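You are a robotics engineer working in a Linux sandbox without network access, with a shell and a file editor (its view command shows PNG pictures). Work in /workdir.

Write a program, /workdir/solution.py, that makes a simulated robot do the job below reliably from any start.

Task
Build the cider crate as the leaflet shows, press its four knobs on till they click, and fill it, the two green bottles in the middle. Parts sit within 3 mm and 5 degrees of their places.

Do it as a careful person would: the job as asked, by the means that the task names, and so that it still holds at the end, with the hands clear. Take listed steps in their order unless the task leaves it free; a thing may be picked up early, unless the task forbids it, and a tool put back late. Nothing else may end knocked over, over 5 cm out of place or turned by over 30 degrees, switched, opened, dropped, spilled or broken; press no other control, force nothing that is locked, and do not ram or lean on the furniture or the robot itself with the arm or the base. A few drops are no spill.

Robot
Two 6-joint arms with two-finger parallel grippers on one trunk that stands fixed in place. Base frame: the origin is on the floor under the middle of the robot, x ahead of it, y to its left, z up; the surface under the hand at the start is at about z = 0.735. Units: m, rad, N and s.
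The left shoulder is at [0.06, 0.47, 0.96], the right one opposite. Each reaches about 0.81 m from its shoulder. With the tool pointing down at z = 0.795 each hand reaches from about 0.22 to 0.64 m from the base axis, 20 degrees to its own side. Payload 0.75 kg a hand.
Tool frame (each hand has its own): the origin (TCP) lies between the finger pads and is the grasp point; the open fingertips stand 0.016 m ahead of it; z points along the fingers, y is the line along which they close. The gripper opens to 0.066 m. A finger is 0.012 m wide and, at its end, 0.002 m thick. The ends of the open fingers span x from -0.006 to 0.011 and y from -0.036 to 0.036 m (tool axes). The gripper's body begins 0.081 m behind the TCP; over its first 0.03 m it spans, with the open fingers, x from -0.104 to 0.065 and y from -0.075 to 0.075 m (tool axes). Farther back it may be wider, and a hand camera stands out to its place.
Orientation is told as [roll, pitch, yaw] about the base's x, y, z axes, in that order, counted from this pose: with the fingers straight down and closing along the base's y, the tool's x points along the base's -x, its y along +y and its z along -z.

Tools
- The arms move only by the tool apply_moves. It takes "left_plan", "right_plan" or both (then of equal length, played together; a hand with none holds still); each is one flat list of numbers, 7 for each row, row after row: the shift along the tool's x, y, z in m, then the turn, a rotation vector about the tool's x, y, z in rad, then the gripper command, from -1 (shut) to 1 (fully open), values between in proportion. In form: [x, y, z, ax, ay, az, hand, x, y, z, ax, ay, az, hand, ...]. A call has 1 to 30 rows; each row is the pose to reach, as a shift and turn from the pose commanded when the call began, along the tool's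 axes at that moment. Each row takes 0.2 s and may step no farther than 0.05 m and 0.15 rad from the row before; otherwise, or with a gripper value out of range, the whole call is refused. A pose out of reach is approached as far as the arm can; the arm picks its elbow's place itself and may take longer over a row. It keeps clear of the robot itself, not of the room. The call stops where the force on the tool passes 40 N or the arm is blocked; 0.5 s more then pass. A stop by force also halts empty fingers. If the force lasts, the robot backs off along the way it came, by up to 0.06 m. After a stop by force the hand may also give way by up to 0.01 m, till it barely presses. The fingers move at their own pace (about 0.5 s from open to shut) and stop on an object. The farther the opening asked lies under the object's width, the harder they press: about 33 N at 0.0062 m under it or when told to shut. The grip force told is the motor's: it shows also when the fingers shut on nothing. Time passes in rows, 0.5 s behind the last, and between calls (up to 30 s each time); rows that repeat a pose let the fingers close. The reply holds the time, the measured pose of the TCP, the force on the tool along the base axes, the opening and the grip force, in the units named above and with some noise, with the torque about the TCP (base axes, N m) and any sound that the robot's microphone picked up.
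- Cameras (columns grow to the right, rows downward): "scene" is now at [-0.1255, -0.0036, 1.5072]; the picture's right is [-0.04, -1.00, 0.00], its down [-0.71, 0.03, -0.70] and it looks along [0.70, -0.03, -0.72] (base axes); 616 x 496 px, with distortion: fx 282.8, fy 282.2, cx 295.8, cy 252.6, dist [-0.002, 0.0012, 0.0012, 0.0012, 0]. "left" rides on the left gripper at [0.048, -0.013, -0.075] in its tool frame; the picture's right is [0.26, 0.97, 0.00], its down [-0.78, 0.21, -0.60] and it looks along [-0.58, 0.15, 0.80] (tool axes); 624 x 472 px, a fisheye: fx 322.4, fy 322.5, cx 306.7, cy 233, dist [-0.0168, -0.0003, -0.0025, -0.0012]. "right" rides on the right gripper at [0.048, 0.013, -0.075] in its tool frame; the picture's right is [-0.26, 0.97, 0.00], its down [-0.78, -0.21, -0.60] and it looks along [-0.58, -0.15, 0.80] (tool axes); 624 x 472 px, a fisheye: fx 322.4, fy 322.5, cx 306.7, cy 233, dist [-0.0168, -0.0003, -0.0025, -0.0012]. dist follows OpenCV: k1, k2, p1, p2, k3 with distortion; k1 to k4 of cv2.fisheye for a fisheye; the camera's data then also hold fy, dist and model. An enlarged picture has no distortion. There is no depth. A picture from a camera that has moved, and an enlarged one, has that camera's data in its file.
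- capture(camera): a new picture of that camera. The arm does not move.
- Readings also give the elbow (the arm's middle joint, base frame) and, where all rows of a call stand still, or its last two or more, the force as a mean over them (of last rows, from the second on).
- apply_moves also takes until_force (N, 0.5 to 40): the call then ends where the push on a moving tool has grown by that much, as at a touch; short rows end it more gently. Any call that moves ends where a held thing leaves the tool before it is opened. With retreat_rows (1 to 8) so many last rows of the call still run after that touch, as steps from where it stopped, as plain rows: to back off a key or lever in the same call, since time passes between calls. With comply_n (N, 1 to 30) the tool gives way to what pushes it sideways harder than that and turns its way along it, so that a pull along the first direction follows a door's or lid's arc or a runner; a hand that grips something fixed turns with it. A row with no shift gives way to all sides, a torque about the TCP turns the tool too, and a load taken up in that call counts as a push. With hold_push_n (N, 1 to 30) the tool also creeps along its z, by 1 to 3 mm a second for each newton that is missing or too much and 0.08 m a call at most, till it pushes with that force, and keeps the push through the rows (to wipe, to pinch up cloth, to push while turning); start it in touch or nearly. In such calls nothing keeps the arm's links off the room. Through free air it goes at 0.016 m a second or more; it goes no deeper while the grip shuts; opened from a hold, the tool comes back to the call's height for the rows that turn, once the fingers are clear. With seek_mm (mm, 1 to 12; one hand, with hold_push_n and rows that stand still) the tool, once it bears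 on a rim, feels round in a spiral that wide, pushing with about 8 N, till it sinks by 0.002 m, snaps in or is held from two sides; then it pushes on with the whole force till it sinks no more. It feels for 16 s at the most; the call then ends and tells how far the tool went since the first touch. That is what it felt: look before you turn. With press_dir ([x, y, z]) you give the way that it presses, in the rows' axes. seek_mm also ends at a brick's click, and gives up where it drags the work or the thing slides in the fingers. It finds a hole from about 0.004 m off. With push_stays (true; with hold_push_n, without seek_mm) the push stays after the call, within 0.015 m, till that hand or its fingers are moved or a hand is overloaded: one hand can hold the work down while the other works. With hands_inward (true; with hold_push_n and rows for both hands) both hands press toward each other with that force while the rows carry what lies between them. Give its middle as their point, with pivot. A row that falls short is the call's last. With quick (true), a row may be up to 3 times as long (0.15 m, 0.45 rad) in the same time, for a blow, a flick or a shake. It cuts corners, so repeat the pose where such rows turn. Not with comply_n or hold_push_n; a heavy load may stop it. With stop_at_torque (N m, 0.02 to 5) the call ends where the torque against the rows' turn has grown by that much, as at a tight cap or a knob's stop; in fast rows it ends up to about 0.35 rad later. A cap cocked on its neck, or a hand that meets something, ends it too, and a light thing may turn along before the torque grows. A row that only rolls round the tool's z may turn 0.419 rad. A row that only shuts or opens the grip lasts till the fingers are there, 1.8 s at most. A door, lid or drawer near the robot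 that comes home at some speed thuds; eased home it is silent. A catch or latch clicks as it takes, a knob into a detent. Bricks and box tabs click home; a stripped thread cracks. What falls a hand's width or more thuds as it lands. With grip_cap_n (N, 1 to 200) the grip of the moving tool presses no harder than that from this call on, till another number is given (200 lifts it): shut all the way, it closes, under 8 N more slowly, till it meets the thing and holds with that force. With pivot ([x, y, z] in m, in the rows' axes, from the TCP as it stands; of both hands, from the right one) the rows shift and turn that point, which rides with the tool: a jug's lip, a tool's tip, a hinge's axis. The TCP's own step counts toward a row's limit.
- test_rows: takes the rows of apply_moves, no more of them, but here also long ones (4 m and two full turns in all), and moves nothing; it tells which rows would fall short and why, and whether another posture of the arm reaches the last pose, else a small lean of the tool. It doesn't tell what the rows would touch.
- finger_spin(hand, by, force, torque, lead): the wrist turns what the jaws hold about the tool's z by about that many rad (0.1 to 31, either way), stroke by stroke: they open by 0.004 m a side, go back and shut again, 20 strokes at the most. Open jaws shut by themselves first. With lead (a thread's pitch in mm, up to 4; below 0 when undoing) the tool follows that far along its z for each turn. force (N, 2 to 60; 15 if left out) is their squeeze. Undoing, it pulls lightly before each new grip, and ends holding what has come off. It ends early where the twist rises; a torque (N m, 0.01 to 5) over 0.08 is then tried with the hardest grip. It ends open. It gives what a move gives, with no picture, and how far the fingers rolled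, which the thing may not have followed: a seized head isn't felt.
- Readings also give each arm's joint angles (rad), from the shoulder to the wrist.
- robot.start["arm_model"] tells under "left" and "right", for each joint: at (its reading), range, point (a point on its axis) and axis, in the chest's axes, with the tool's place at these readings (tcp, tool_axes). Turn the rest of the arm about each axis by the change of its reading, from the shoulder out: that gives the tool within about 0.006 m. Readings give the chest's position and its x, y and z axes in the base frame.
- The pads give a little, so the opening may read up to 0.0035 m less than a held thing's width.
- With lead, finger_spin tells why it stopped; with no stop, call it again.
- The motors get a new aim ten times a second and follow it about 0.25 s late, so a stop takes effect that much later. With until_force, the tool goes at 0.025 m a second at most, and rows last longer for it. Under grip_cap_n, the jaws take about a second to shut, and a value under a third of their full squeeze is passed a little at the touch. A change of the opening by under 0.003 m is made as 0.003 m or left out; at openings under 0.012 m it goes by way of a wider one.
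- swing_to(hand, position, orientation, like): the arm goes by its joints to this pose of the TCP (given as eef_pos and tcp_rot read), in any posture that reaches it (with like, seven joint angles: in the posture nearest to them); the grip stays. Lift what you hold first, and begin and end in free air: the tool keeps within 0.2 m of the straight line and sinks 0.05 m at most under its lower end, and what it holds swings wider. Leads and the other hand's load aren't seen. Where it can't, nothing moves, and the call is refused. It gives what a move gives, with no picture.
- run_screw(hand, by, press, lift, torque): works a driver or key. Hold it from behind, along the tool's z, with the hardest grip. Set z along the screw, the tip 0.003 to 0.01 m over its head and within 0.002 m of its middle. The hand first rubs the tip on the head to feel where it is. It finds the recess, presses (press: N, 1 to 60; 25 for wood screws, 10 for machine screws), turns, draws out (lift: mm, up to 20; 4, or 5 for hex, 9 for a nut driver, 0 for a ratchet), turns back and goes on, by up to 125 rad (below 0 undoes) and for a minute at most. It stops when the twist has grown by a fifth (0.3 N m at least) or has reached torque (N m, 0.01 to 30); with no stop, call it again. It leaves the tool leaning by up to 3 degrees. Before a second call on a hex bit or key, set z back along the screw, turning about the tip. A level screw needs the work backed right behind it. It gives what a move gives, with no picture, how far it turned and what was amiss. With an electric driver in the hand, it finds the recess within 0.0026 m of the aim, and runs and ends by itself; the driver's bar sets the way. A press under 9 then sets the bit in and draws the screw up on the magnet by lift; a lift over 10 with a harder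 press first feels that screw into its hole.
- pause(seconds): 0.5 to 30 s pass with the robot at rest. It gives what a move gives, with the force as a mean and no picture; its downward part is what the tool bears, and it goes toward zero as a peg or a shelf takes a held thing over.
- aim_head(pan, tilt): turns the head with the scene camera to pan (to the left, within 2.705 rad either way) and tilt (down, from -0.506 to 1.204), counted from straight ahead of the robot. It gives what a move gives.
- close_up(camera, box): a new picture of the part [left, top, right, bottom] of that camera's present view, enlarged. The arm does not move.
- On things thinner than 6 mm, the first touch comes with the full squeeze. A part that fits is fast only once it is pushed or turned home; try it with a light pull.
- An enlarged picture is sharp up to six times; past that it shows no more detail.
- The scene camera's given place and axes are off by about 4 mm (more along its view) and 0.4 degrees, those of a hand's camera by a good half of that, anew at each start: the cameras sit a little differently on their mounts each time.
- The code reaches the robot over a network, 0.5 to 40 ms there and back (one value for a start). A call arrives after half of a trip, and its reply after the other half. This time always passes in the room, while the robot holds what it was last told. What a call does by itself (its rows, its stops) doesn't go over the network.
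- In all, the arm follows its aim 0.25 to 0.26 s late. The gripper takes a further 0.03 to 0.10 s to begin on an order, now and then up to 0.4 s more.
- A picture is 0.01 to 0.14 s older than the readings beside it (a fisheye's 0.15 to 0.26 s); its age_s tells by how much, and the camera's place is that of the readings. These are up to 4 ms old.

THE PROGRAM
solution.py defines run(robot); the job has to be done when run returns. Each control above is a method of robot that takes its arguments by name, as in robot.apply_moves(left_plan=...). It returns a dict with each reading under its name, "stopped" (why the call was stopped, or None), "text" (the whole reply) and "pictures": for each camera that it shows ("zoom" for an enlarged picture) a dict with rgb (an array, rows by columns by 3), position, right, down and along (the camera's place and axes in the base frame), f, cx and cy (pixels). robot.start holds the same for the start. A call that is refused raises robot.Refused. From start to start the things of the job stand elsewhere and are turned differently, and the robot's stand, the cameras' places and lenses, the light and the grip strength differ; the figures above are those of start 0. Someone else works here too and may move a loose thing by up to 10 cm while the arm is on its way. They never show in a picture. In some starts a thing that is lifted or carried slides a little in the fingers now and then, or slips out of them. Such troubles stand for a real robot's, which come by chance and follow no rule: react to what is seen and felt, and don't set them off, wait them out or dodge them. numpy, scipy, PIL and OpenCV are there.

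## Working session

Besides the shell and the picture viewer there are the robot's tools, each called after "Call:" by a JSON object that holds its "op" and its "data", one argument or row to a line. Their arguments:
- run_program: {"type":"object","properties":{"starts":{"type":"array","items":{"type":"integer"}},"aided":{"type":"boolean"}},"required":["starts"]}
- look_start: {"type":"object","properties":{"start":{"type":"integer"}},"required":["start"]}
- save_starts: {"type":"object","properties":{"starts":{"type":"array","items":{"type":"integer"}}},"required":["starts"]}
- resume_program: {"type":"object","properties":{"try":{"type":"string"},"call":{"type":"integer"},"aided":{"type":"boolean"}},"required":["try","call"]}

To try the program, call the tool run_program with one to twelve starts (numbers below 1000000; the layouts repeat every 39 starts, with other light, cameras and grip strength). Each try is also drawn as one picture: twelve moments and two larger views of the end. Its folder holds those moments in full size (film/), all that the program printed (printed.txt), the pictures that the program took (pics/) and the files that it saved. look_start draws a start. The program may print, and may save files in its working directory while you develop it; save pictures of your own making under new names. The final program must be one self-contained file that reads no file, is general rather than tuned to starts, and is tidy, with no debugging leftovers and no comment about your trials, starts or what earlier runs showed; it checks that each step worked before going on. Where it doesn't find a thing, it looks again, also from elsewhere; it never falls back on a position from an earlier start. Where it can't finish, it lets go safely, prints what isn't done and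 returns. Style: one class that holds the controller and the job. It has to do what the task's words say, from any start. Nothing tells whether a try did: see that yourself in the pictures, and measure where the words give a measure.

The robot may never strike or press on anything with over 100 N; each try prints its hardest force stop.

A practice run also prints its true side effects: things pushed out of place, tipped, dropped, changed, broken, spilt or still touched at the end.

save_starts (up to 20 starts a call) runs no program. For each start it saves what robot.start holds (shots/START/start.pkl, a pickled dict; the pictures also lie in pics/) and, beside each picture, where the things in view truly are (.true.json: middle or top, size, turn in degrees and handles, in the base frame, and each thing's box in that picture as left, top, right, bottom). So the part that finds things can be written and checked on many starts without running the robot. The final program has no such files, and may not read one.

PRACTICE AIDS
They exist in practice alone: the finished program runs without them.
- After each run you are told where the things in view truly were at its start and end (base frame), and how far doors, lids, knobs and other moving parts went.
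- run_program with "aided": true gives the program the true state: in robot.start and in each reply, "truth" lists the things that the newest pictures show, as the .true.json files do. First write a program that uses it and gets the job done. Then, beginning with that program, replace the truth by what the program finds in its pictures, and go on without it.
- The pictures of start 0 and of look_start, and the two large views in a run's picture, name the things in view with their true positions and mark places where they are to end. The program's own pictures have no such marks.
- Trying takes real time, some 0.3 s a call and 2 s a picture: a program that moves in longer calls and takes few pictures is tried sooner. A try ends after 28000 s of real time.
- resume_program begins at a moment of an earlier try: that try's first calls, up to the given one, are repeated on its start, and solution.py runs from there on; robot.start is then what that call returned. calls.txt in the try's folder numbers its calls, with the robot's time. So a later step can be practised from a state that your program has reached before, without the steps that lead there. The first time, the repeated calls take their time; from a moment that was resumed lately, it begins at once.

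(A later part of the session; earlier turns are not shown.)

```bash
cd /workdir && cat src/p5_job.py
```

```text
# ---------------------------------------------------------------- the job

ON_TABLE = np.array([1, 1, 0.02, 0.05, 0.05, 8])    # a spread, scaled by that of the position
IN_HAND = np.array([0.001, 0.0006, 0.001, 0.006, 0.007, 0.006])     # along the tool's axes
SLIDING = np.array([0.004, 0.0006, 0.004, 0.01, 0.05, 0.01])
ALONG_PADS = np.array([1, 0, 1, 0, 1, 0])           # the errors that shutting fingers leave as they are
RESTING = np.array([0.002, 0.002, 0.0006, 0.003, 0.003, 0.03])      # along a part's own axes
ASKEW = np.array([0.008, 0.008, 0.008, 0.1, 0.1, 0.1])
TIPS = pose((0.006, 0, 0.016))          # where the shut fingers touch things, in the tool frame
SOUGHT = ("long", "short", "leaflet", "divider", "bottle", "knob")      # in this order
SEATED = 0.003, np.radians(5)           # how far a part may be off its place, and turned
LANDING = [(0.011, None), (0.006, 0.002), (0.003, 0.001)]       # a bottle's last stops over its place
SHOVE = 0.0015                          # how far a bottle goes past its place to turn a divider back
RUB_PUSH = 8                            # N; enough to take a thing along under the fingertips
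PATIENCE = 70                           # moves and fresh looks, at the most
LOOKOUTS = [(0.47, 0.3), (0.44, 0.5), (0.42, 0.12), (0.3, 0.35)]     # on either side of the table


class CrateBuilder:
    """Keeps the model of the table and of both arms, and does the job with it."""

    def __init__(self, robot):
        self.robot = robot
        self.things = []
        self.crate = body_of(SHAPES["crate"], pose(), "crate")
        self.head = self.head_belief = self.lens = self.table = None
        self.station = None                 # where the crate is to stand while it is built
        self.passing = False                # whether it stands there only for the dividers
        self.fresh = False                  # whether nothing has been moved since the last survey
        self.setbacks = 0                   # since the last part went into its place
        self.room = {site.name: room_in_crate(site.kind, site.pose, site.step) for site in SITES}
        self.arms = {name: self.new_arm(name) for name in HANDS}
        self.note(robot.start)

    def new_arm(self, name):
        start = self.robot.start
        hand = body_of(None, pose())
        return Record(
            name=name, shoulder=np.add(start["chest position"], start["arm_model"][name]["point"][1]),
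            errors=np.zeros(len(ERROR_SPREAD)), doubt=np.diag(ERROR_SPREAD ** 2), last_look=pose(),
            command=None, headings=np.ones(6), trims=np.zeros((2, 6)), failures=[],
            grip=FULL_OPENING, held=None, load=0.0, mount=None, hand=hand,
            links=[body_of(link_shape(UPPER_ARM, 0.045), pose()),
                   body_of(link_shape(FOREARM, 0.036), pose()), hand])

    # ------------------------------------------------------------ moving

    def note(self, reply):
        """Take in the readings of a reply. A snap comes from the knob that a hand is at."""
        for name, arm in self.arms.items():
            axes = Rotation.from_euler("xyz", reply[name + "_tcp_rot"]).as_matrix() @ DOWN
            arm.reading = pose(reply[name + "_eef_pos"], axes)
            arm.joints = joints_of(arm, arm.reading)
            arm.opening = reply[name + "_opening"]
            self.update_links(arm)
            for knob in self.all_of("knob") if "snap" in str(reply.get("heard")) else ():
                knob.pressed |= length((knob.pose - arm.hand.pose)[:3, 3]) < 0.08 and self.over_crate(knob)

    def update_links(self, arm):
        arm.links[0].pose, arm.links[1].pose, _ = link_poses(arm, arm.joints + arm.errors[:6])
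        arm.hand.pose = true_tool(arm, arm.joints, arm.errors)
        arm.hand.shape = hand_shape(round(1000 * arm.opening, 1))
        ride_along(self.things)

    def swing(self, arm, command):
        """Go by the joints to a commanded pose; rows are counted from it afterwards."""
        orientation = Rotation.from_matrix(command[:3, :3] @ DOWN).as_euler("xyz")
        reply = self.robot.swing_to(hand=arm.name, position=command[:3, 3].tolist(),
                                    orientation=orientation.tolist())
        self.note(reply)
        arm.command = arm.reading if reply["stopped"] else command

    def stay(self, arm):
        """Command the arm to where it is; a stop or a pose out of reach leaves its command unknown."""
        self.swing(arm, link_poses(arm, arm.joints + joint_lag(arm, arm.joints[None], 0, arm.load)[0])[2])

    def send(self, arm, commands, **options):
        """Command a series of poses, in as many rows and calls as that takes."""
        poses = [arm.command]
        for command in commands:
            start, step = poses[-1], twist(inverse(poses[-1]) @ command)
            count = 1 + int(max(length(step[:3]) / 0.045, length(step[3:]) / 0.13))
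            poses += [start @ untwist(step * (k + 1) / count) for k in range(count)]
        for first in range(1, len(poses), 22):
            chunk, back = poses[first:first + 22], inverse(arm.command)
            rows = [(*twist(back @ command), 2 * arm.grip / FULL_OPENING - 1) for command in chunk]
            reply = self.robot.apply_moves(**{arm.name + "_plan": np.ravel(rows).tolist()}, **options)
            self.note(reply)
            arm.command = chunk[-1]
            if reply["stopped"]:
                self.stay(arm)
                break
        return reply

    def follow(self, arm, joints, free=True, push=0.0):
        """Take the arm through rows of joint readings, leading each joint by what it will lag.

        In free air, what the joints still miss at the end trims that lead for later moves.
        """
        for _ in range(10):
            rows = slowed(arm, joints) if arm.load > HEAVY else joints
            rows, last, headings = np.vstack([rows, rows[-1], rows[-1]]), arm.joints, []
            for row in rows:
                moving = np.abs(row - last) > 0.0012
                arm.headings = np.where(moving, np.sign(row - last), arm.headings)
                last = np.where(moving, row, last)
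                headings.append(arm.headings)
            headings = np.array(headings)
            if push and len(joints) == 1:
                headings = np.sign(np.round(joint_lag(arm, rows, 0, -push) - joint_lag(arm, rows, 0, 0), 3))
            aims = rows + joint_lag(arm, rows, headings, arm.load - push)
            aims += np.where(headings > 0, arm.trims[1], arm.trims[0])
            aims[:, 2] = np.maximum(aims[:, 2], CRANK + 0.15)
            reply = self.send(arm, link_poses(arm, aims)[2])
            labouring = arm.load > HEAVY and burden(arm, arm.reading, arm.load) > EASY_BURDEN
            if not (reply["stopped"] and labouring and self.holds(arm)):
                break
            joints = joints[length(joints - arm.joints).argmin():]
        if reply["stopped"]:
            raise RuntimeError(f"the {arm.name} arm was stopped: {reply['stopped']}")
        if free and np.abs(joints[-1] - arm.joints).max() > 0.15:
            raise RuntimeError(f"the {arm.name} arm fell short")
        if free:
            gains = 0.6 + 0.25 * np.outer((-1, 1), arm.headings)
            arm.trims = np.clip(arm.trims + gains * (joints[-1] - arm.joints), -0.04, 0.04)
        return reply

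    def move(self, arm, goal, free=True):
        self.follow(arm, joints_for(arm, sweep(arm, arm.hand.pose, goal, 0.012)), free)

    def lower(self, arm, frame, goal, stops, span):
        """Ease a frame on the tool down onto its goal, and return how far above it it ended.

        stops are pairs of a height and of how far off the frame may be there, sideways. With
        None for that, it may be touching something, and is not pulled into line.
        """
        trims = arm.trims
        for height, slack in stops:
            for _ in range(5 if slack else 1):
                self.follow(arm, [gentle_joints(arm, frame, raised(goal, height), span)])
                if not slack:
                    arm.trims = np.clip(arm.trims, trims - 0.005, trims + 0.005)
                here = arm.hand.pose @ frame
                miss = (here - goal)[:3, 3]
                if miss[2] > height + 0.007:
                    arm.trims = trims
                    return miss[2]
                if slack and length(miss[:2]) + span * abs(wrap(yaw_of(here) - yaw_of(goal))) < slack:
                    break
            if slack:
                trims = arm.trims
        arm.trims = trims
        return miss[2]

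    def set_grip(self, arm, opening):
        arm.grip = min(opening, FULL_OPENING)
        self.send(arm, [arm.command])

    def holds(self, arm):
        """Whether the thing that a hand has gripped is still between its fingers."""
        return arm.opening > 0.6 * KIT[arm.held.kind].width

    def other(self, arm):
        return self.arms[HANDS[arm.name == HANDS[0]]]

    def others(self, thing):
        """The things that are neither this one nor riding on it."""
        return [other for other in self.things
                if other is not thing and (thing is None or other.carrier is not thing)]

    def with_riders(self, thing):
        return [thing] + [other for other in self.things if other.carrier is thing]

    def over_crate(self, thing):
        place = carry(inverse(self.crate.pose), thing.pose[:3, 3])
        return thing is not self.crate and not self.crate.carrier and all(np.abs(place[:2]) < self.crate.shape.high[:2])

    def weight(self, thing):
        return sum(KIT[other.kind].weight for other in self.with_riders(thing))

    def route(self, arm, start, goal, thing=None, seat=None):
        """The best way up, across and down between two poses, or None if there is none."""
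        maps = height_maps(self.others(thing))
        load = np.zeros((0, 3)) if thing is None else carry(seat, skin(thing.shape))
        opening = max(arm.opening, arm.grip) if thing is None else KIT[thing.kind].width
        best, least, weight = None, np.inf, 0 if thing is None else self.weight(thing)
        for lift, reach in product((0, 0.02, 0.045, 0.075, 0.11, 0.15, 0.19), (0.575, 0.53, 0.48)):
            level = max(start[2, 3], goal[2, 3]) + lift
            corners = [start, raised(start, level - start[2, 3]), raised(goal, level - goal[2, 3]), goal]
            legs = [sweep(arm, a, b, 0.012) for a, b in zip(corners, corners[1:])]
            path = np.concatenate([legs[0], legs[0][-1:], legs[1], legs[1][-1:], legs[2]])
            limits = [length(wrist_of(arm, end)) - 0.8 * length(path[:, :3, 3] - end[:3, 3]) for end in (start, goal)]
            path = within_reach(arm, path, np.maximum(reach, np.maximum(*limits)))
            gone = [length(path[:, :3, 3] - end[:3, 3]) for end in (start, goal)]
            forced = (np.minimum(*gone) < 0.015) | (np.arange(len(path)) < len(legs[0]))    # no choice there
            strains = np.minimum(strain(arm, path, weight), np.where(gone[0] < 0.04, 3, np.inf))
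            cost = 3 * length(np.diff(path[:, :3, 3], axis=0)).sum() + strains.mean()
            if cost >= least or np.abs(np.diff(joints_for(arm, path), axis=0)).max() > 0.35:
                continue
            points = np.concatenate([arm_points(arm, path, opening), carry(path, load)], 1)
            under_way = np.minimum(*[length(path[:, :2, 3] - end[:2, 3]) for end in (start, goal)])
            points[..., 2] -= np.minimum(0.5 * under_way, 0.014)[:, None]
            cost += np.minimum(crowding(maps, points), np.where(forced, 3, np.inf)).sum()
            if cost < least:
                best, least = path, cost
        return best

    def travel(self, arm, goal):
        path = self.route(arm, arm.hand.pose, goal, arm.held, arm.held and arm.held.seat)
        if path is None:
            raise RuntimeError(f"the {arm.name} arm has no way to {goal[:3, 3].round(3)}")
        self.follow(arm, joints_for(arm, path[::-2][::-1]))

    def rest_pose(self, arm):
        return tool_at(arm.shoulder + (0.2, 0.08 * np.sign(arm.shoulder[1]), 0.08), 0.0)

    def park(self, arm):
        if length(arm.hand.pose[:3, 3] - self.rest_pose(arm)[:3, 3]) > 0.05:
            self.travel(arm, self.rest_pose(arm))

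    # ------------------------------------------------------------ seeing

    def view(self, picture, body, mount):
        built = [thing for thing in self.things if thing.site or thing is self.crate]
        rims = cv2.morphologyEx(height_maps(built)[0], cv2.MORPH_CLOSE, np.ones((31, 31), np.uint8))
        return Record(picture=picture, body=body, mount=mount, things=self.things, rims=rims,
                      image=cv2.GaussianBlur(picture["rgb"].astype(np.float32), (0, 0), 0.7),
                      robot=[link for arm in self.arms.values() for link in arm.links])

    def hand_view(self, arm):
        picture = self.robot.capture(camera=arm.name)["pictures"][arm.name]
        if arm.mount is None:
            arm.mount = inverse(arm.reading) @ camera_pose(picture)
        return self.view(picture, arm.hand, arm.mount)

    def scene_view(self, points):
        """A close-up from the head that takes in these points."""
        pixels = project(self.lens, carry(inverse(self.head.pose), points))
        low, high, whole = pixels.min(0), pixels.max(0), np.array(self.lens["rgb"].shape[1::-1])
        size = whole * np.clip(((high - low + 8) / whole).max(), 1 / 6, 1)
        corner = np.clip((low + high - size) / 2, 0, whole - size)
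        reply = self.robot.close_up(camera="scene", box=[int(v) for v in (*corner, *(corner + size))])
        return self.view(reply["pictures"]["zoom"], self.head, pose())

    def table_views(self):
        return [self.scene_view([(x, y, z) for x, z in ((0.2, TABLE), (0.82, TABLE + 0.18)) for y in band])
                for band in ((0.1, 0.7), (-0.25, 0.3), (-0.7, -0.1))]

    def all_of(self, kind):
        return [thing for thing in self.things if thing.kind == kind]

    def parts(self):
        return [thing for thing in self.things if thing.kind not in ("rack", "leaflet")]

    def forget(self, thing):
        self.things[:] = self.others(thing)

    def settle(self, views, thing, spread, reach=16):
        """Fit one thing on the table, with whatever rides on it, to the views.

        The first thing of all has to tell the errors of the head's camera as well. A slat that
        fits badly is also tried on its other side.
        """
        group = self.with_riders(thing)
        ride_along(group[1:])
        beliefs = [belief(thing, spread * ON_TABLE)] + [self.head_belief] * (len(self.things) == 1)
        fit = fit_poses(views, group, beliefs, (reach,))
        if thing.kind in SLAT_LENGTH and agreement(fit, thing) < 0.75:
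            before = thing.shape, thing.on_edge, thing.pose
            thing.shape, thing.on_edge = SHAPES[thing.kind + " on edge" * (not thing.on_edge)], not thing.on_edge
            other = fit_poses(views, group, beliefs, (reach,))
            if agreement(other, thing) > max(agreement(fit, thing) + 0.15, 0.6):
< truncated lines 275-821 >
...th the fingertips, a little harder each time, till it snaps on."""
        arm = self.touch(knob, [(0, 0, KNOB_HEIGHT)])
        joints, start = arm.joints, arm.hand.pose
        with suppress(RuntimeError):
            for push in (8, 13, 18, 22, 26, 30, 34, 38)[:5 + self.setbacks]:
                if not knob.pressed and length((arm.hand.pose - start)[:3, 3]) < 0.009:
                    self.follow(arm, [joints], free=False, push=push)
        sunk = (start - arm.hand.pose)[2, 3]
        self.move(arm, raised(start, 0.025))
        if not knob.pressed:
            if sunk > 0.008 and self.setbacks > 1:
                self.forget(knob)
            raise RuntimeError("a knob does not click")
        self.succeed()

    def rub(self, arm, thing, shift):
        """Move the fingertips along while they bear on a thing, and see what has become of it."""
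        self.follow(arm, [arm.joints], free=False, push=RUB_PUSH)
        path = sweep(arm, arm.hand.pose, shifted(arm.hand.pose, shift), 0.005)
        self.follow(arm, joints_for(arm, path), free=False, push=RUB_PUSH)
        thing.pose, self.station = shifted(thing.pose, 0.8 * shift), None
        self.move(arm, raised(arm.hand.pose, 0.025))
        self.survey()

    def roll_over(self, slat):
        """Lay a slat that stands on its edge flat, by the brink of its top, toward its freer side."""
        (x, y, z), across = slat.shape.high, 0.025 * slat.pose[:3, 1]
        places = shifted(slat.pose, np.array([-across, across]))
        side = 2 * self.grip_costs(slat, places, height_maps(self.others(slat))).argmin() - 1
        arm = self.touch(slat, [(share * x, side * (y - 0.004), z) for share in (-0.3, 0, 0.3)], slat.kind)
        self.rub(arm, slat, side * across)

    def drag(self, thing):
        """Draw the crate or a slat over the table, toward where it can be gripped."""
        x, _, z = thing.shape.high
        arm = self.touch(thing, list(product((-0.06, 0, 0.06), (-0.078, 0.078), [FLOOR_TOP]) if thing is self.crate
                                     else product((-0.7 * x, 0, 0.7 * x), [0], [z])))
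        headings = about(2, yaw_of(thing.pose) + np.arange(8) * np.pi / 4)[:, :, 0]
        shifts = np.concatenate([0.025 * headings, 0.055 * headings])
        places, ends = shifted(thing.pose, shifts), shifted(arm.hand.pose, shifts)
        maps, points = height_maps(self.others(thing)), carry(thing.pose, skin(thing.shape))
        swept = np.concatenate([points + share * shifts[:, None] for share in (0.5, 1)], 1)
        costs = (self.grip_costs(thing, places, maps).clip(0, 8) + crowding(maps, swept).clip(0, 6) +
                 20 * (read_map(self.table, swept).min(1) < 0.002) + strain(arm, ends, 0.0).clip(0, 20) +
                 crowding(maps, arm_points(arm, raised(ends, 0.002), 0.0)).clip(0, 20) +
                 20 * length(places[:, :2, 3] - (0.42, 0.7 * arm.shoulder[1])))
        self.rub(arm, thing, shifts[costs.argmin()])

    def arrived(self, way):
        """Enter in the model that a thing has come to the end of its way."""
        thing = way.thing
        thing.moves += 1
        for divider in self.all_of("divider"):
            divider.square = False
        if way.site:
            thing.carrier, thing.site = self.crate, way.site.name if way.final or thing.pressed else None
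            thing.seat = inverse(self.crate.pose) @ thing.pose
        ride_along(self.things)

    def inspect(self, way, base, target):
        """See that a thing that was let go is there, and tell its error as a share of what is allowed."""
        thing = way.thing
        beliefs = ([belief(thing, RESTING, base), belief(base, 0.002 * ON_TABLE)] if way.site else
                   [belief(thing, 0.003 * ON_TABLE)])
        fit = self.look(way.arm, beliefs, self.with_riders(self.crate) + [thing] if way.site else [thing])
        heights = np.array(() if thing.kind == "bottle" else (0, 0.012, 0.024))     # at which it may hang
        own = refit(fit, self.with_riders(thing), raised(thing.pose, heights), lambda: [belief(thing, ASKEW)])
        if refuted(own, thing):
            if not way.site and thing is not self.crate:
                self.forget(thing)
            raise RuntimeError(f"a {thing.kind} is not where it was put")
        off = inverse(base.pose @ target) @ thing.pose
        angle = tilt_of(off) if thing.kind in ROUND else length(turn_of(off))
        return max(length(off[:3, 3]) / SEATED[0], angle / SEATED[1]) * confirmed(own, thing)

    def straighten(self, way, target, shove=None):
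        """Grip a part in the crate once more and set it right, after a shove to one side if given."""
        arm, thing, goal = way.arm, way.thing, self.crate.pose @ target
        self.grasp(way)
        if shove is not None:
            self.lower(arm, thing.seat, shifted(goal, shove), LANDING[:2], thing.shape.high[0])
        stops = LANDING + [(-0.001, None)] * (thing.kind != "bottle")
        self.lower(arm, thing.seat, goal, stops, thing.shape.high[0])
        self.release(arm, goal)

    def make_sure(self, way, base, target):
        """Check a thing that was let go, and straighten a part till it sits well."""
        thing, error = way.thing, self.inspect(way, base, target)
        for enough in (0.65, 0.7, 0.75, 0.8, 0.8, 0.8):
            if way.final and error > enough:
                self.straighten(way, target)
                error = self.inspect(way, base, target)
        way.final &= error < 1 or thing.moves > 3
        if way.final and thing.kind in SLAT_LENGTH:     # its posts hold it truer than it is seen
            thing.pose = base.pose @ target

    def transfer(self, way):
        """Take a thing to its place in the crate, or to a spot on the table."""
        arm, thing = way.arm, way.thing
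        base = self.crate if way.site else body_of(None, pose())
        target = inverse(base.pose) @ way.goal
        self.park(self.other(arm))
        if not arm.held:
            self.approach(way)
            self.grasp(way)
            self.lift(arm)
        self.travel(arm, raised(way.goal, max(way.rise, 0.025)) @ inverse(thing.seat))
        self.set_down(way, base, target)
        self.release(arm, base.pose @ target)
        if thing.kind != "knob" or not way.site:        # on its post, a knob's click is its check
            self.make_sure(way, base, target)
        self.arrived(way)
        if way.final:
            self.succeed()

    def sight(self, divider):
        """Look along a divider from above, measure the bottles, and tell by how much it is turned."""
        tilts, heights, rolls = np.meshgrid(np.arange(-0.6, 0.7, 0.2), (0.28, 0.32), np.arange(12) * np.pi / 6)
        eyes = raised(pose(axes=about(1, tilts)) @ tool_at(heights[..., None] * UP, rolls), 0.04)
        eyes = eyes @ pose(axes=about(0, -0.35))        # so that it shows beyond the fingertips
        place, maps, options = SITE_NAMED[divider.site].pose, height_maps(self.things), []
        for arm in self.arms.values():
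            tools = (self.crate.pose @ place @ eyes @ inverse(arm.mount)).reshape(-1, 4, 4)
            costs = 3 * tilts.ravel() ** 2 + 2 * tilt_of(tools @ pose(axes=DOWN)) ** 2
            options.append((arm, tools, self.effort(arm, KIT["bottle"], tools, costs, 0.0, 0.0, maps)))
        arm, tools, costs = min(options, key=lambda option: option[2].min())
        self.park(self.other(arm))
        arm.grip = FULL_OPENING
        self.travel(arm, tools[costs.argmin()])
        beliefs = [belief(bottle, RESTING, self.crate) for bottle in self.all_of("bottle")]
        fit = self.look(arm, beliefs + [belief(self.crate, 0.002 * ON_TABLE)], self.with_riders(self.crate))
        self.check(fit, [self.crate])
        angle = turn_in_slot(fit.views[0], self.crate.pose @ place, self.others(divider))
        divider.seat = place @ upright(0, 0, 0, angle)
        return angle

    def square_up(self, divider):
        """See that the filling has not turned a divider or pushed a bottle aside; if it has, set that right.

        A divider is turned back by one of the bottles that it has come nearer to.
        """
        angle, share, ways = self.sight(divider), 0.65 if self.setbacks < 3 else 0.85, []
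        askew, culprits = abs(angle) > share * SEATED[1], []
        for bottle in self.all_of("bottle"):
            x, y, _ = (bottle.seat - divider.seat)[:3, 3]
            off = length((bottle.seat - SITE_NAMED[bottle.site].pose)[:2, 3])
            if abs(x) < CELL_X and x * y * angle < 0 if askew else off > (share + 0.15) * SEATED[0]:
                culprits.append(bottle)
                ways += self.ways_in([bottle], [SITE_NAMED[bottle.site]])
        divider.square = not culprits
        way = self.best_way(ways)
        if way:
            target = upright(*way.site.pose[:3, 3], yaw_of(way.thing.seat))
            side = np.sign((divider.seat - target)[0, 3])
            self.park(self.other(way.arm))
            self.approach(way)
            self.straighten(way, target, side * SHOVE * self.crate.pose[:3, 0] if askew else None)
            self.make_sure(way, self.crate, target)
            self.arrived(way)
        if culprits:
            raise RuntimeError("a divider was askew" if askew else "a bottle was off its place")

    def succeed(self):
        self.setbacks = 0
        for arm in self.arms.values():
            arm.failures = []

    def lodge(self, thing):
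        """Enter in the model that a thing has been left in the crate, at the nearest site for its kind."""
        thing.carrier = None
        sites = [site for site in self.free_sites() if site.kind == thing.kind]
        if sites:
            site = min(sites, key=lambda site: length((self.crate.pose @ site.pose - thing.pose)[:2, 3]))
            thing.pose = upright(*carry(self.crate.pose, site.pose[:3, 3]), yaw_of(thing.pose))
            thing.carrier, thing.seat = self.crate, inverse(self.crate.pose) @ thing.pose
            thing.site = site.name if thing.pressed else None

    def recover(self):
        """After trouble: let go of what is not held well, lift the hands clear and look anew."""
        for arm in self.arms.values():
            thing, arm.trims = arm.held, np.zeros((2, 6))
            arm.failures.append(arm.hand.pose)
            if thing and (thing.pressed or not self.holds(arm)):
                thing.carrier, arm.held, arm.load = None, None, 0.0
                thing.pose = upright(*thing.pose[:2, 3], TABLE, yaw_of(thing.pose))
                ride_along(self.things)
            self.stay(arm)
            if not arm.held:
                self.set_grip(arm, max(arm.grip, arm.opening + FINGER_ROOM))
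            if arm.held:
                self.lift(arm)
            elif arm.hand.pose[2, 3] < TABLE + 0.25:
                self.move(arm, within_reach(arm, raised(arm.hand.pose, 0.05), FARTHEST))
        for thing in self.parts():
            if not thing.site and (thing.pressed or not thing.carrier) and self.over_crate(thing):
                self.lodge(thing)
        self.survey()
        self.station = None

    # ------------------------------------------------------------ the order of work

    def unpressed(self):
        return [knob for knob in self.all_of("knob") if knob.site and not knob.pressed]

    def unsquared(self):
        return [divider for divider in self.all_of("divider") if not divider.square]

    def out_of_reach(self, thing):
        """Whether the crate or a slat lies where no hand can grip it."""
        return (not thing.carrier and thing.kind in ("crate", *SLAT_LENGTH) and
                self.grip_costs(thing, thing.pose[None], height_maps([]))[0] > 6)

    def advance(self):
        """Do the next single thing that the job needs."""
        self.look_around()
        if self.unpressed():
            self.press(self.unpressed()[0])
            return
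        for thing in self.parts():
            if thing.on_edge or self.out_of_reach(thing):
                (self.roll_over if thing.on_edge else self.drag)(thing)
                return
        if not self.open_sites():
            self.square_up(self.unsquared()[0])
            return
        if self.must_move_on():
            self.choose_station(30)
        way = self.next_way()
        if not way:
            site = self.open_sites()[0]
            slats = [thing for thing in self.loose(site) if site.kind in SLAT_LENGTH and not thing.carrier]
            if slats and self.setbacks:                 # they may lie too close for the fingers
                self.drag(slats[self.setbacks % len(slats)])
            raise RuntimeError(f"there was no way to bring a {site.kind} to its place")
        self.transfer(way)

    def work(self):
        """Do the job, getting over troubles as they come. Returns what stopped it, if anything."""
        trouble = None
        for _ in range(PATIENCE):
            try:
                if trouble:
                    print("Looking anew:", trouble)
                    self.recover()
                    trouble = None
                elif any(arm.mount is None for arm in self.arms.values()):
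                    self.start_up()
                elif self.open_sites() or self.unsquared():
                    self.advance()
                else:
                    for arm in self.arms.values():
                        self.park(arm)
                    return None
            except Exception as error:
                trouble = error
                self.setbacks += 1
                if self.setbacks > 6:
                    break
        return trouble or "it takes too many moves"

    def let_go(self, arm):
        """Put down what a hand still holds: on a free spot or, failing that, where it is."""
        thing = arm.held
        self.station = self.crate.pose
        with suppress(Exception):
            self.transfer(self.best_way(self.ways_aside(thing)))
        if arm.held:
            stops = [(height, None) for height in np.arange(thing.pose[2, 3] - TABLE, -0.004, -0.004)]
            place = upright(*thing.pose[:2, 3], TABLE, yaw_of(thing.pose))
            self.lower(arm, thing.seat, place, stops, 0.03)
            self.release(arm, place)

    def run(self):
        """Do the job, or as much of it as can be done, and say how it ended."""
        trouble = self.work()
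        if not trouble:
            print("The crate is built, its knobs have clicked and it is filled.")
            return
        for arm in self.arms.values():
            with suppress(Exception):
                if arm.held:
                    self.let_go(arm)
                self.park(arm)
        left = [site.kind for site in self.open_sites()]
        print(f"Stopped: {trouble}. Knobs not pressed home: {len(self.unpressed())}. Not in place:",
              ", ".join(f"{left.count(kind)} x {kind}" for kind in dict.fromkeys(left)) or "nothing")


def run(robot):
    CrateBuilder(robot).run()
```

```bash
cd /workdir && sed -n 274,550p src/p5_job.py
```

```text
            if agreement(other, thing) > max(agreement(fit, thing) + 0.15, 0.6):
                return other
            thing.shape, thing.on_edge, thing.pose = before
        return fit

    def search(self, views, kind):
        """Add things of a kind that show in the views and are not known yet, the clearest first."""
        found, rack = [], self.all_of("rack")
        for place in sightings(views, kind, self.table, KIT[kind].count + 3):
            if kind == "divider" and (not rack or length((place - rack[0].pose)[:3, 3]) < 0.05):
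                place = raised(place, RACK_BED)
            thing = body_of(SHAPES.get(kind, SHAPES["brown"]), place, kind)
            self.things.append(thing)
            if kind == "bottle":
                thing.glass = glass_colour(views, thing)
                thing.shape = SHAPES[thing.glass]
            if kind in ("leaflet", "divider"):
                self.settle(views, thing, np.array([0.03, 0.006, 0.006, 0.006, 0.006, 0.006]), 50)
            fit = self.settle(views, thing, 0.006)
            self.forget(thing)
            if confirmed(fit, thing):
                found.append((agreement(fit, thing) * np.trace(fit.found[id(thing)]) ** 0.3, thing))
        for _, thing in sorted(found, key=lambda pair: -pair[0]):
            tops = height_maps([other for other in self.things if other.kind != "rack"])[0]
            inside = carry(thing.pose, 0.8 * thing.shape.points)
            if kind in self.missing() and (inside[:, 2] < read_map(tops, inside)).mean() < 0.1:
                self.things.append(thing)
        for thing in self.all_of(kind):
            if not thing.carrier:
                self.settle(views, thing, 0.004)

    def find_crate(self, views):
        """Find the crate by its colour, or else near where it was, with what is built on it."""
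        last, group = self.crate.pose, [thing for thing in self.things if thing.carrier is self.crate]
        self.forget(self.crate)
        places = sightings(views, "crate", self.table, 3)
        self.things += [self.crate, *group]
        shifts = sorted(product(np.arange(-0.12, 0.13, 0.03), repeat=2), key=length)
        for place in places + [shifted(last, (x, y, 0)) for x, y in shifts if group]:
            self.crate.pose = upright(*place[:3, 3], yaw_of(last) + wrap(yaw_of(place) - yaw_of(last), np.pi))
            self.settle(views, self.crate, 0.012, 36)
            if confirmed(self.settle(views, self.crate, 0.003), self.crate):
                return
        self.crate.pose = last
        ride_along(self.things)
        raise RuntimeError("the crate is not to be seen")

    def missing(self):
        return [kind for kind in SOUGHT if len(self.all_of(kind)) < KIT[kind].count]

    def survey(self):
        """Check the whole table from the head, and look for whatever is gone or not yet known."""
        for arm in self.arms.values():
            self.park(arm)
        views = self.table_views()
        for thing in self.parts():
            if not thing.carrier and thing is not self.crate and refuted(self.settle(views, thing, 0.003), thing):
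                self.forget(thing)
        crate = self.crate
        if not (self.all_of("crate") and (crate.carrier or confirmed(self.settle(views, crate, 0.003), crate))):
            self.find_crate(views)
        for kind in (kind for _ in range(3) for kind in self.missing()):
            self.search(views, kind)
            standing = [belief(thing, 0.004 * ON_TABLE) for thing in self.parts() if not thing.carrier]
            fit_poses(views, self.parts(), [self.head_belief, *standing], ())
        self.place_rack()
        self.fresh = True

    def place_rack(self):
        """The rack is known by the two dividers that stand in it."""
        places = [thing.pose for thing in self.all_of("divider") if not thing.carrier]
        if len(places) == 2 and length((places[0] - places[1])[:3, 3]) < 0.06:
            self.things[:] = [thing for thing in self.things if thing.kind != "rack"]
            middle = (places[0] + places[1])[:2, 3] / 2
            self.things.append(body_of(SHAPES["rack"], upright(*middle, TABLE, yaw_of(places[0])), "rack"))

    def look_around(self):
        """Search with the hands' cameras for what the head cannot see."""
        for (x, y), arm in product(LOOKOUTS, sorted(self.arms.values(), key=lambda arm: arm.shoulder[1])):
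            if set(self.missing()) - {"leaflet"}:
                self.park(self.other(arm))
                self.travel(arm, tool_at((x, y * np.sign(arm.shoulder[1]), 1.0), 0.0, 0.15))
                views = self.look(arm).views
                for kind in self.missing():
                    self.search(views, kind)
        for kind in set(self.missing()) - {"leaflet"}:
            raise RuntimeError(f"a {kind} is not to be found")

    def start_up(self):
        """Swing the arms out of the head's sight, find the things and learn the cameras' errors."""
        for arm in self.arms.values():
            self.swing(arm, self.rest_pose(arm))
        self.robot.aim_head(pan=0.0, tilt=0.92)
        self.lens = self.robot.capture(camera="scene")["pictures"]["scene"]
        self.head = body_of(None, camera_pose(self.lens))
        self.head_belief = belief(self.head, (0.004, 0.004, 0.009, 0.007, 0.007, 0.007))
        overview = self.view(self.lens, self.head, pose())
        self.table = table_top(overview)
        self.survey()
        self.table = table_top(overview)
        for arm in self.arms.values():
            self.travel(arm, tool_at(arm.shoulder * (1, 0.75, 1) + (0.26, 0, 0.04), 0.0))
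            self.find_mount(arm)
            self.look(arm)
            self.park(arm)

    def find_mount(self, arm):
        """Measure where the camera sits on the hand, from the open fingers in its picture."""
        view = self.hand_view(arm)
        camera = body_of(None, arm.hand.pose @ arm.mount)
        view.body, view.mount, view.things = camera, pose(), []
        fit_poses([view], [arm.hand], [belief(camera, [0.003] * 3 + [0.004] * 3)], (24, 10))
        arm.mount = inverse(arm.hand.pose) @ camera.pose

    def look(self, arm, beliefs=(), scene=()):
        """Measure the hand, and the things that have beliefs, against all that is in sight.

        The hand's own camera is used, and the head's as well if there are things to aim it at.
        What is seen of the hand corrects the arm's errors, as in a Kalman filter.
        """
        moved = twist(inverse(arm.last_look) @ arm.reading)
        keep = np.exp(-(length(moved[:3]) + 0.2 * length(moved[3:])) / 0.12)
        fading = np.ones(len(arm.errors))
        fading[PASSING] = keep
        arm.errors = arm.errors * fading
        arm.doubt = arm.doubt * np.outer(fading, fading) + np.diag((1 - fading ** 2) * ERROR_SPREAD ** 2)
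        arm.last_look = arm.reading
        self.update_links(arm)
        views = [self.hand_view(arm)]
        if scene:
            views.append(self.scene_view(np.vstack([carry(body.pose, body.shape.points) for body in scene])))
        slopes = error_slopes(arm)
        doubt, before = slopes @ arm.doubt @ slopes.T, arm.hand.pose
        reach = int(np.clip(900 * np.sqrt(np.trace(doubt[3:, 3:])), 18, 50))
        fit = fit_poses(views, [*self.parts(), arm.hand], [belief(arm.hand, doubt), *beliefs], (reach, 12))
        gain = arm.doubt @ slopes.T @ np.linalg.inv(doubt)
        settled = fit.scatter[id(arm.hand)] + np.diag([0.0004] * 3 + [0.002] * 3) ** 2
        arm.errors = arm.errors + gain @ twist(inverse(before) @ arm.hand.pose)
        arm.doubt = arm.doubt + gain @ (settled - doubt) @ gain.T
        for thing in self.things:
            if thing.carrier:
                thing.seat = inverse(thing.carrier.pose) @ thing.pose
        self.update_links(arm)
        return Record(views=views, **vars(fit))

    def check(self, fit, needed):
        """Make sure that a look showed the needed things, and left none of the others in doubt."""
        for thing in self.parts():
            if any(thing is other for other in needed):
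                gone = refuted(fit, thing) or not (self.fresh or confirmed(fit, thing))
            else:
                gone = (not self.fresh and not thing.carrier and refuted(fit, thing) and
                        refuted(self.settle(fit.views, thing, 0.003), thing))
            if gone:
                if not thing.site and thing is not self.crate:
                    self.forget(thing)
                raise RuntimeError(f"a {thing.kind} is not where it was")

    # ------------------------------------------------------------ planning

    def open_sites(self):
        taken = {thing.site for thing in self.things}
        return [site for site in SITES if site.name not in taken]

    def under_way(self):
        """The things that are in a hand, or wait in the crate for the other hand."""
        return [thing for thing in self.things if thing.carrier and not thing.site and thing is not self.crate]

    def loose(self, site):
        """The things that could go to a site; one that is under way comes before all others."""
        def fitting(things):
            return [thing for thing in things if (thing.kind, thing.glass, thing.site) == (site.kind, site.glass, None)]

        return fitting(self.under_way()) or fitting(self.things)

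    def free_sites(self):
        """The open sites of the step in hand; those at which a thing is waiting come last."""
        sites = [site for site in self.open_sites() if site.step == self.open_sites()[0].step]
        waiting = [thing.seat for thing in self.under_way() if thing.carrier is self.crate]
        return [site for site in sites
                if all(length((seat - site.pose)[:2, 3]) > 0.03 for seat in waiting)] or sites

    def next_sites(self):
        """The sites to fill next; for knobs and bottles only the one farthest from them."""
        sites = self.free_sites()
        if sites[0].kind not in ROUND:
            return sites
        stock = np.mean([thing.pose[:3, 3] for thing in self.all_of(sites[0].kind) if not thing.site], 0)
        shoulder = min((arm.shoulder for arm in self.arms.values()), key=lambda point: length(point - stock))
        return [max(sites, key=lambda site: (any(thing.glass == site.glass for thing in self.under_way()),
                                             length((self.crate.pose @ site.pose)[:3, 3] - shoulder)))]

    def effort(self, arm, spec, tools, costs, load, rise, maps):
        """Add to the costs of tool poses their strain, also higher by rise, and their want of room.

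        Poses like those at which the arm has had setbacks cost more. Those that are sure to cost
        more than the best may be passed over, and count as impossible.
        """
        costs = np.broadcast_to(costs, tools.shape[:-2])
        for failure in arm.failures:
            costs = costs + 1.5 * np.exp(-(((tools - failure)[..., :2, :] * (3, 3, 3, 30)) ** 2).sum((-1, -2)))
        order = np.flatnonzero(np.isfinite(costs + stretch(arm, tools, load)))
        poses, result = tools.reshape(-1, 4, 4)[order], np.full(costs.shape, np.inf)
        costs = costs.flat[order] + np.maximum(*[strain(arm, raised(poses, height), load) for height in (0, rise)])
        ranks = np.argsort(costs)[:np.isfinite(costs).sum()]
        for chunk in np.array_split(ranks, 1 + len(ranks) // 180):
            if len(chunk) and costs[chunk[0]] < result.min():
                points = arm_points(arm, poses[chunk], spec.width + FINGER_ROOM)
                result.flat[order[chunk]] = costs[chunk] + crowding(maps, points)
        return result

    def grip_costs(self, thing, places, maps):
        """How hard it is for the better placed hand to grip a thing at each of some places."""
        grips, costs = all_grips(thing.kind)
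        return np.array([min(self.effort(arm, KIT[thing.kind], place @ grips, costs, 0.0, 0.04, maps).min()
                             for arm in self.arms.values()) for place in places])

    def plan(self, thing, goals, rise, penalties=0.0):
        """The ways to bring a thing to one of the goals in a single go; if it is held, in that grip."""
        spec, turns, load = KIT[thing.kind], turns_of(thing.kind), self.weight(thing)
        maps = height_maps(self.others(thing))
        near = height_maps(self.things) if thing is self.crate else maps
        ends = (goals[:, None] @ turns).reshape(-1, 4, 4)
        penalties = np.repeat(np.broadcast_to(penalties, len(goals)), len(turns))
        clear, ways = spec.top - spec.grip + 0.03, []
        for arm in self.arms.values():
            if arm.held is thing:
                grips, costs = inverse(thing.seat)[None], np.zeros(1)
            elif self.other(arm).held is thing:
                continue
            else:
                grips, costs = all_grips(thing.kind)
                tools = thing.pose @ grips
                costs = costs + np.maximum(burden(arm, tools, load) - EASY_BURDEN, 0) * 3
                costs = self.effort(arm, spec, tools, costs, 0.0, clear, near)
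                grips, costs = grips[costs.argmin(0), np.arange(grips.shape[1])], costs.min(0)
            grips, costs = grips[np.isfinite(costs)], costs[np.isfinite(costs)]
            totals = self.effort(arm, spec, ends @ grips[:, None], costs[:, None] + penalties, load,
                                 max(rise, clear), maps)
            ways += [Record(arm=arm, thing=thing, spec=spec, grip=grip, site=None, final=False, rise=rise,
                            goal=ends[total.argmin()], choice=total.argmin() // len(turns), cost=total.min())
                     for grip, total in zip(grips, totals) if np.isfinite(total).any()]
        return ways

    def lift_off(self, arm, thing, tool):
        """The two poses by which a hand gets a thing clear of what is round it, or None.

        Where the shoulder is too weak to lift it, the thing is first slid nearer on the table.
        """
        nearer = within_strength(arm, tool, self.weight(thing))
        slide = (nearer - tool)[:3, 3]
        points = carry(thing.pose, skin(thing.shape)) + np.linspace(0, 1, 5)[:, None, None] * slide
        tops = read_map(height_maps(self.others(thing))[1], points) - points[..., 2]
        if self.over_crate(thing):
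            tops[:] = TABLE + next(rims[0] for kind, _, rims, _ in STEPS if kind == thing.kind) - thing.pose[2, 3]
        if length(slide) and tops[1:].max() > 0.003:
            return None
        return raised(nearer, 0.004 * bool(length(slide))), raised(nearer, max(0.025, tops.max() + HOVER))

    def best_way(self, ways):
        """The cheapest of the ways for which the arm has routes, or None."""
        for way in sorted(ways, key=lambda way: way.cost)[:12]:
            arm, start = way.arm, way.thing.pose @ way.grip
            lifted = [start] if arm.held else self.lift_off(arm, way.thing, start)
            if lifted is None:
                continue
            legs = [(lifted[-1], raised(way.goal @ way.grip, max(way.rise, 0.025)), way.thing, inverse(way.grip))]
            legs += [(arm.hand.pose, raised(start, way.spec.top - way.spec.grip + 0.03))] * (not arm.held)
            if all(self.route(arm, *leg) is not None for leg in legs):
                return way
        return None

    def ways_in(self, things, sites, penalties=None):
        """Ways to bring things straight to one of the sites: to stay, or with penalties only to wait."""
        goals = self.crate.pose @ np.array([site.pose for site in sites])
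        ways = [way for thing in things for way in
                self.plan(thing, goals, sites[0].entries[0] + HOVER, 0.0 if penalties is None else penalties)]
```

```bash
cd /workdir && sed -n 551,823p src/p5_job.py
```

```text
        for way in ways:
            way.site, way.final = sites[way.choice], penalties is None
        return ways

    def onward(self, places, sites):
        """The cost of bringing a thing from each of the places (rows) to each of the sites."""
        frame = self.crate.pose if self.at_station() else self.station
        (grips, costs), load, totals = all_grips(sites[0].kind), KIT[sites[0].kind].weight, []
        for arm in self.arms.values():
            give = np.array([strain(arm, raised(frame @ site.pose, site.entries[0] + HOVER) @ grips, load) +
                             self.room[site.name] for site in sites]).min(1)
            useful = np.isfinite(give).any(0)
            take = strain(arm, places[:, None, None] @ grips[:, useful], load).min(1) + costs[useful]
            totals.append((take[:, None] + give[:, useful]).min(-1, initial=HOPELESS))
        return np.min(totals, 0)

    def ways_aside(self, thing, sites=(), shunned=()):
        """Ways to a free spot, from which the thing can go on with ease to one of the sites.

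        Without sites, it is put where it best fills the gap that the rest of its kind leave.
        """
        spots = spots_on(self.table, thing.shape, 0.025, 1 if thing.kind in ROUND else 6)
        in_place = self.things + [body_of(SHAPES["crate"], self.station, "crate")]
        spots = spots[~np.any([in_the_way(thing, spots, other) for other in in_place], 0)]
        for other in shunned:
            spots = spots[length((spots - other.pose)[:, :2, 3]) > ELBOW_ROOM + other.shape.high[1] + 0.02]
        costs = HANDLING.get(thing.kind, 0) * (1 + thing.moves) + 2 * length(spots[:, :2, 3] - thing.pose[:2, 3])
        later = [site for site in self.open_sites() if (site.kind, site.glass) == (thing.kind, thing.glass)]
        if sites:
            costs += self.onward(spots, sites).min(1)
        elif later:
            rest = [other.pose for other in self.loose(later[0]) if other is not thing]
            table = self.onward(np.reshape(rest, (-1, 4, 4)), later).clip(0, 8)
            tables = [np.delete(table, column, 1) for column in range(len(later))]
            left = np.array([table[linear_sum_assignment(table)].sum() for table in tables])
            costs += (self.onward(spots, later).clip(0, 10) + left - left.min()).min(1)
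        return self.plan(thing, spots[costs < HOPELESS], HOVER, costs[costs < HOPELESS])

    def at_station(self):
        return not self.crate.carrier and alike(self.crate.pose, self.station, 0.015)

    def ways_on(self, sites):
        """Ways toward the sites: straight there or, where that is hard, to the other hand."""
        kind, things = sites[0].kind, self.loose(sites[0])
        ways = self.ways_in(things, sites)
        if kind in HANDLING and min([way.cost for way in ways], default=np.inf) > 4:
            ways += [way for thing in things for way in self.ways_aside(thing, sites)]
            spare = [site for site in self.free_sites() if all(site is not other for other in sites)]
            if spare and not any(thing.carrier is self.crate for thing in things):
                onward = self.onward(self.crate.pose @ np.array([site.pose for site in spare]), sites)
                ways += self.ways_in(things, spare, HANDLING[kind] + onward.min(1))
        return ways

    def make_room(self, things):
        """A way to take off a bottle that stands near one of the things, or None."""
        gaps = [(length((bottle.pose - thing.pose)[:2, 3]) - thing.shape.high[1], bottle)
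                for bottle, thing in product(self.all_of("bottle"), things)
                if not bottle.carrier and bottle is not thing]
        for gap, bottle in sorted(gaps, key=lambda pair: pair[0]):
            way = gap < ELBOW_ROOM and self.best_way(self.ways_aside(bottle, (), things))
            if way:
                return way
        return None

    def next_way(self):
        """The next single move that the job needs, or None if none can be found."""
        if self.at_station():
            sites = self.next_sites()
            things, ways = self.loose(sites[0]), self.ways_on(sites)
        else:
            things = [other for other in self.others(self.crate)
                      if other.kind in HANDLING and in_the_way(self.crate, self.station, other)]
            ways = ([way for thing in things for way in self.ways_aside(thing)] if things else
                    self.plan(self.crate, self.station[None], HOVER))
        held = next((arm.held for arm in self.arms.values() if arm.held), None)
        if not held:
            return self.best_way(ways) or self.make_room(things) or self.make_room([self.crate])
        hopeful = self.setbacks < 2 or held.kind not in HANDLING
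        way = hopeful and self.best_way([way for way in ways if way.thing is held])
        return way or held.kind in HANDLING and self.best_way(self.ways_aside(held))

    def must_move_on(self):
        return self.station is None or self.passing and self.open_sites()[0].step > 0

    def rehearse(self, station, passing, limit):
        """What the rest of the job costs with the crate at a station, played through in a copy of the model."""
        model, total = copy(self), 0.0
        model.things, model.crate, model.arms = deepcopy((self.things, self.crate, self.arms))
        model.station, model.passing, model.setbacks = station, passing, 0
        while model.open_sites():
            if model.must_move_on():
                return total + model.choose_station(8)
            way = total < limit and model.next_way()
            if not way:
                return total + HOPELESS * len(model.open_sites())
            total += way.cost + (way.thing is model.crate) * model.crate_handling()
            way.arm.held, way.thing.carrier, way.thing.pose = None, None, way.goal
            model.arrived(way)
        return total

    def crate_handling(self):
        return HANDLING["crate"] * (self.weight(self.crate) / KIT["crate"].weight) ** 3

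    def rough_costs(self, frames):
        """A quick guess at the cost of the rest of the job for each crate pose, the first being its own.

        The first row is for staying there to the end, the second for moving on after the dividers.
        """
        tops, arms = height_maps(self.others(self.crate))[0], self.arms.values()
        room = room_in_crate("crate", pose(), self.open_sites()[0].step)
        holding = np.array([rough_effort(arm, "crate", frames, room, 0.06, tops) for arm in arms])
        taking = np.array([strain(arm, self.crate.pose @ all_grips("crate")[0], 0.0).min(0) for arm in arms])
        placing = self.crate_handling() + sum(in_the_way(self.crate, frames, other) * 1.5 *
                                              HANDLING.get(other.kind, HOPELESS) for other in self.others(self.crate))
        going = (holding + taking[:, None]).min((0, 2)) + placing + 2 * length((frames - frames[0])[:, :2, 3])
        going[0] = HOPELESS * bool(self.crate.carrier)
        holding, early, late = holding.min(2), going, np.zeros(len(frames))
        late[1:] = np.where(holding.min(0) + placing < HOPELESS, 0, np.inf)[1:]
        for site in self.open_sites():
            stock = np.reshape([thing.pose for thing in self.loose(site)], (-1, 4, 4))
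            costs = late if site.step else early
            hopeful, relay = costs < HOPELESS, 1.5 * HANDLING.get(site.kind, HOPELESS)
            costs[hopeful] += np.min([
                rough_effort(arm, site.kind, frames[hopeful] @ site.pose, self.room[site.name],
                             site.entries[0] + HOVER, tops).min(1).clip(0, HOPELESS) +
                np.mean(rough_effort(arm, site.kind, stock, 0.0, 0.0).min(1) > 4) * relay
                for arm in arms], 0)
        onward = (holding + (holding + placing + late).min(1, keepdims=True)).min(0)
        return early + np.array([late, onward + (np.inf if self.open_sites()[0].step else HANDLING["crate"])])

    def choose_station(self, patience):
        """Rehearse the job at the most promising places for the crate, settle on the best, and tell its cost."""
        frames = np.concatenate([self.crate.pose[None], spots_on(self.table, self.crate.shape, 0.018, 12)])
        tried, least, costs = ([], []), np.inf, self.rough_costs(frames)
        for passing, number in zip(*np.unravel_index(np.argsort(costs, axis=None), costs.shape)):
            if sum(map(len, tried)) >= (4 if least < HOPELESS else patience):
                break
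            if not any(alike(frames[number], other, 0.03) for other in tried[passing]):
                tried[passing].append(frames[number])
                total = self.rehearse(frames[number], passing, min(least, HOPELESS))
                if total < least:
                    least, self.station, self.passing = total, frames[number], passing
        return least

    # ------------------------------------------------------------ handling

    def grasp(self, way):
        """Come down round a thing from right above it, and grip it."""
        arm, thing, spec = way.arm, way.thing, way.spec
        arm.grip, pads = spec.width + FINGER_ROOM, pose((0, 0, 0.008))
        stops = [(spec.top - spec.grip + 0.008, 0.004), (0.007, 0.0025), (0.0, 0.002)]
        if self.lower(arm, pads, thing.pose @ way.grip @ pads, stops, 0.03) > 0.005:
            raise RuntimeError(f"the fingers did not get down round a {thing.kind}")
        self.set_grip(arm, 0.0)
        if not -0.0035 < arm.opening - spec.width < 0.003:
            if thing is not self.crate and self.setbacks > 1:
                self.forget(thing)
            raise RuntimeError(f"the fingers closed to {arm.opening:.4f} m on a {thing.kind}")
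        off = twist(inverse(thing.pose @ way.grip) @ arm.hand.pose) * ALONG_PADS
        thing.carrier, thing.seat, thing.site = arm.hand, inverse(way.grip @ untwist(off)), None
        arm.held, arm.load = thing, self.weight(thing)

    def approach(self, way):
        """Go to a thing and measure it."""
        arm, thing, spec = way.arm, way.thing, way.spec
        arm.grip = spec.width + 2 * FINGER_ROOM
        self.travel(arm, raised(thing.pose @ way.grip, spec.top - spec.grip + 0.03))
        if thing.carrier is self.crate:
            beliefs = [belief(thing, RESTING, self.crate), belief(self.crate, 0.002 * ON_TABLE)]
            self.check(self.look(arm, beliefs, self.with_riders(self.crate)), [self.crate])
        else:
            self.check(self.look(arm, [belief(thing, 0.003 * ON_TABLE)]), [thing])

    def lift(self, arm):
        """Get the held thing clear of what is round it."""
        if arm.held.pressed:
            raise RuntimeError("a knob went home on the post at which it waited")
        poses = self.lift_off(arm, arm.held, arm.hand.pose)
        if poses is None:
            raise RuntimeError(f"a {arm.held.kind} is too far off to be lifted")
        path = np.concatenate([sweep(arm, a, b, 0.012) for a, b in zip((arm.hand.pose, *poses), poses)])
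        self.follow(arm, joints_for(arm, within_reach(arm, path, FARTHEST + 0.004)))

    def release(self, arm, place):
        """Let go of the held thing at a place, and lift the hand clear."""
        spec, self.fresh = KIT[arm.held.kind], False
        landed = arm.held.pose[2, 3] < place[2, 3] + 0.0015 or arm.held.kind != "bottle"
        arm.held.pose, arm.held.carrier, arm.held, arm.load = place, None, None, 0.0
        if landed:
            self.follow(arm, [arm.joints], free=False)
        self.set_grip(arm, spec.width + FINGER_ROOM)
        self.move(arm, raised(arm.hand.pose, spec.top - spec.grip + 0.03))

    def measure_held(self, arm, bases):
        """Measure the held thing against the bases, and test whether it has slid between the pads."""
        thing = arm.held
        beliefs = [belief(arm.hand, IN_HAND, thing)] + [belief(base, 0.002 * ON_TABLE) for base in bases]
        fit = self.look(arm, beliefs, [thing, *bases])
        hand = arm.hand.pose
        refit(fit, self.with_riders(thing),
              [hand @ pose(axes=about(1, swing)) @ thing.seat for swing in (0, -0.12, 0.12, -0.24, 0.24)],
              lambda: [belief(arm.hand, 0.01 * IN_HAND), belief(arm.hand, SLIDING, thing)])
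        thing.seat = inverse(hand) @ thing.pose
        self.update_links(arm)
        self.check(fit, bases)

    def slide_down(self, arm, goal):
        """Let a slat down its posts, drawn outward to pass the dividers' ends; tell how high it ends."""
        slat, start = arm.held, self.crate.pose
        outward, height = unit((goal - start)[:3, 3] * (1, 1, 0)), (slat.pose - goal)[2, 3]
        for pull, first in ((0.0025, -0.01), (0.005, 0.003), (0.0075, 0.003)):
            stops = [(max(stop, -0.002), None) for stop in np.arange(height + first, -0.012, -0.01)]
            height = self.lower(arm, slat.seat, shifted(goal, pull * outward), stops, slat.shape.high[0])
            if height < 0.003:
                break
        self.crate.pose = shifted(start, 0.7 * (pull - 0.001) * outward)
        ride_along(self.things)
        return height

    def set_down(self, way, base, target):
        """Measure the held thing over its target on the base, and ease it down; again if it sticks."""
        arm, thing = way.arm, way.thing
        entries = way.site.entries if way.site else []
        threaded = entries[0] - 0.01 if entries and thing.kind in SLAT_LENGTH else 0
        stops = [(way.rise - HOVER + 0.008, 0.002), (way.rise - HOVER + 0.004, 0.001 if entries else 0.002)]
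        while stops[-1][0] > threaded:
            close = any(-0.004 < stops[-1][0] - entry < 0.013 for entry in entries)
            stops.append((max(stops[-1][0] - (0.003 if close else 0.01), -0.002), None))
        if way.final and thing.kind == "bottle":        # nothing guides it in its cell
            stops = [stop for stop in stops if stop[0] > LANDING[0][0] + 0.002] + LANDING
        down, jammed = LANDING[0][0] if entries and thing.kind == "bottle" else 0.005, False
        for _ in range(4):
            if not jammed:
                self.measure_held(arm, [base] if way.site else [])
            height = self.lower(arm, thing.seat, base.pose @ target, stops, thing.shape.high[0])
            if threaded and height < threaded:
                height = self.slide_down(arm, base.pose @ target)
            if height < down:
                return
            above = raised(base.pose @ target, way.rise)
            self.move(arm, above @ inverse(thing.seat), free=False)
            jammed = (above - thing.pose)[2, 3] > 0.007         # the crate hangs on it
        raise RuntimeError(f"a {thing.kind} does not go down")

    def touch(self, thing, spots, manner="bottle"):
        """Set the shut fingertips of the better placed hand on one of some spots of a thing.

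        The hand is turned and leans as it may for gripping things of the kind named by manner.
        """
        (grips, costs), base, options = all_grips(manner), thing.carrier or thing, []
        tools = thing.pose @ pose(np.array(spots)[:, None, None], grips[..., :3, :3]) @ inverse(TIPS)
        maps = height_maps(self.things if thing is self.crate else self.others(thing))
        for arm in self.arms.values():
            turning = length((tools - arm.hand.pose)[..., :3, :].reshape(*tools.shape[:-2], -1))
            totals = self.effort(arm, KIT["knob"], raised(tools, 0.002), 2.5 * np.sqrt(costs) + 0.5 * turning,
                                 0.0, 0.03, maps)
            options.append((totals.min(), arm, tools.reshape(-1, 4, 4)[totals.argmin()]))
        cost, arm, tool = min(options, key=lambda option: option[0])
        if not np.isfinite(cost):
            raise RuntimeError(f"a {thing.kind} cannot be reached")
        spot = inverse(base.pose) @ tool @ TIPS
        self.park(self.other(arm))
        arm.grip = KIT["knob"].width + FINGER_ROOM
        self.travel(arm, raised(tool, 0.022))
        self.check(self.look(arm, [belief(base, 0.002 * ON_TABLE)], [base]), [base])
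        arm.grip, self.fresh = 0.0, False
        self.lower(arm, TIPS, base.pose @ spot, [(0.017, 0.004), (0.011, 0.003), (0.006, 0.0015), (0.0, None)], 0.01)
        return arm

    def press(self, knob):
        """Push a knob with the fingertips, a little harder each time, till it snaps on."""
        arm = self.touch(knob, [(0, 0, KNOB_HEIGHT)])
        joints, start = arm.joints, arm.hand.pose
```

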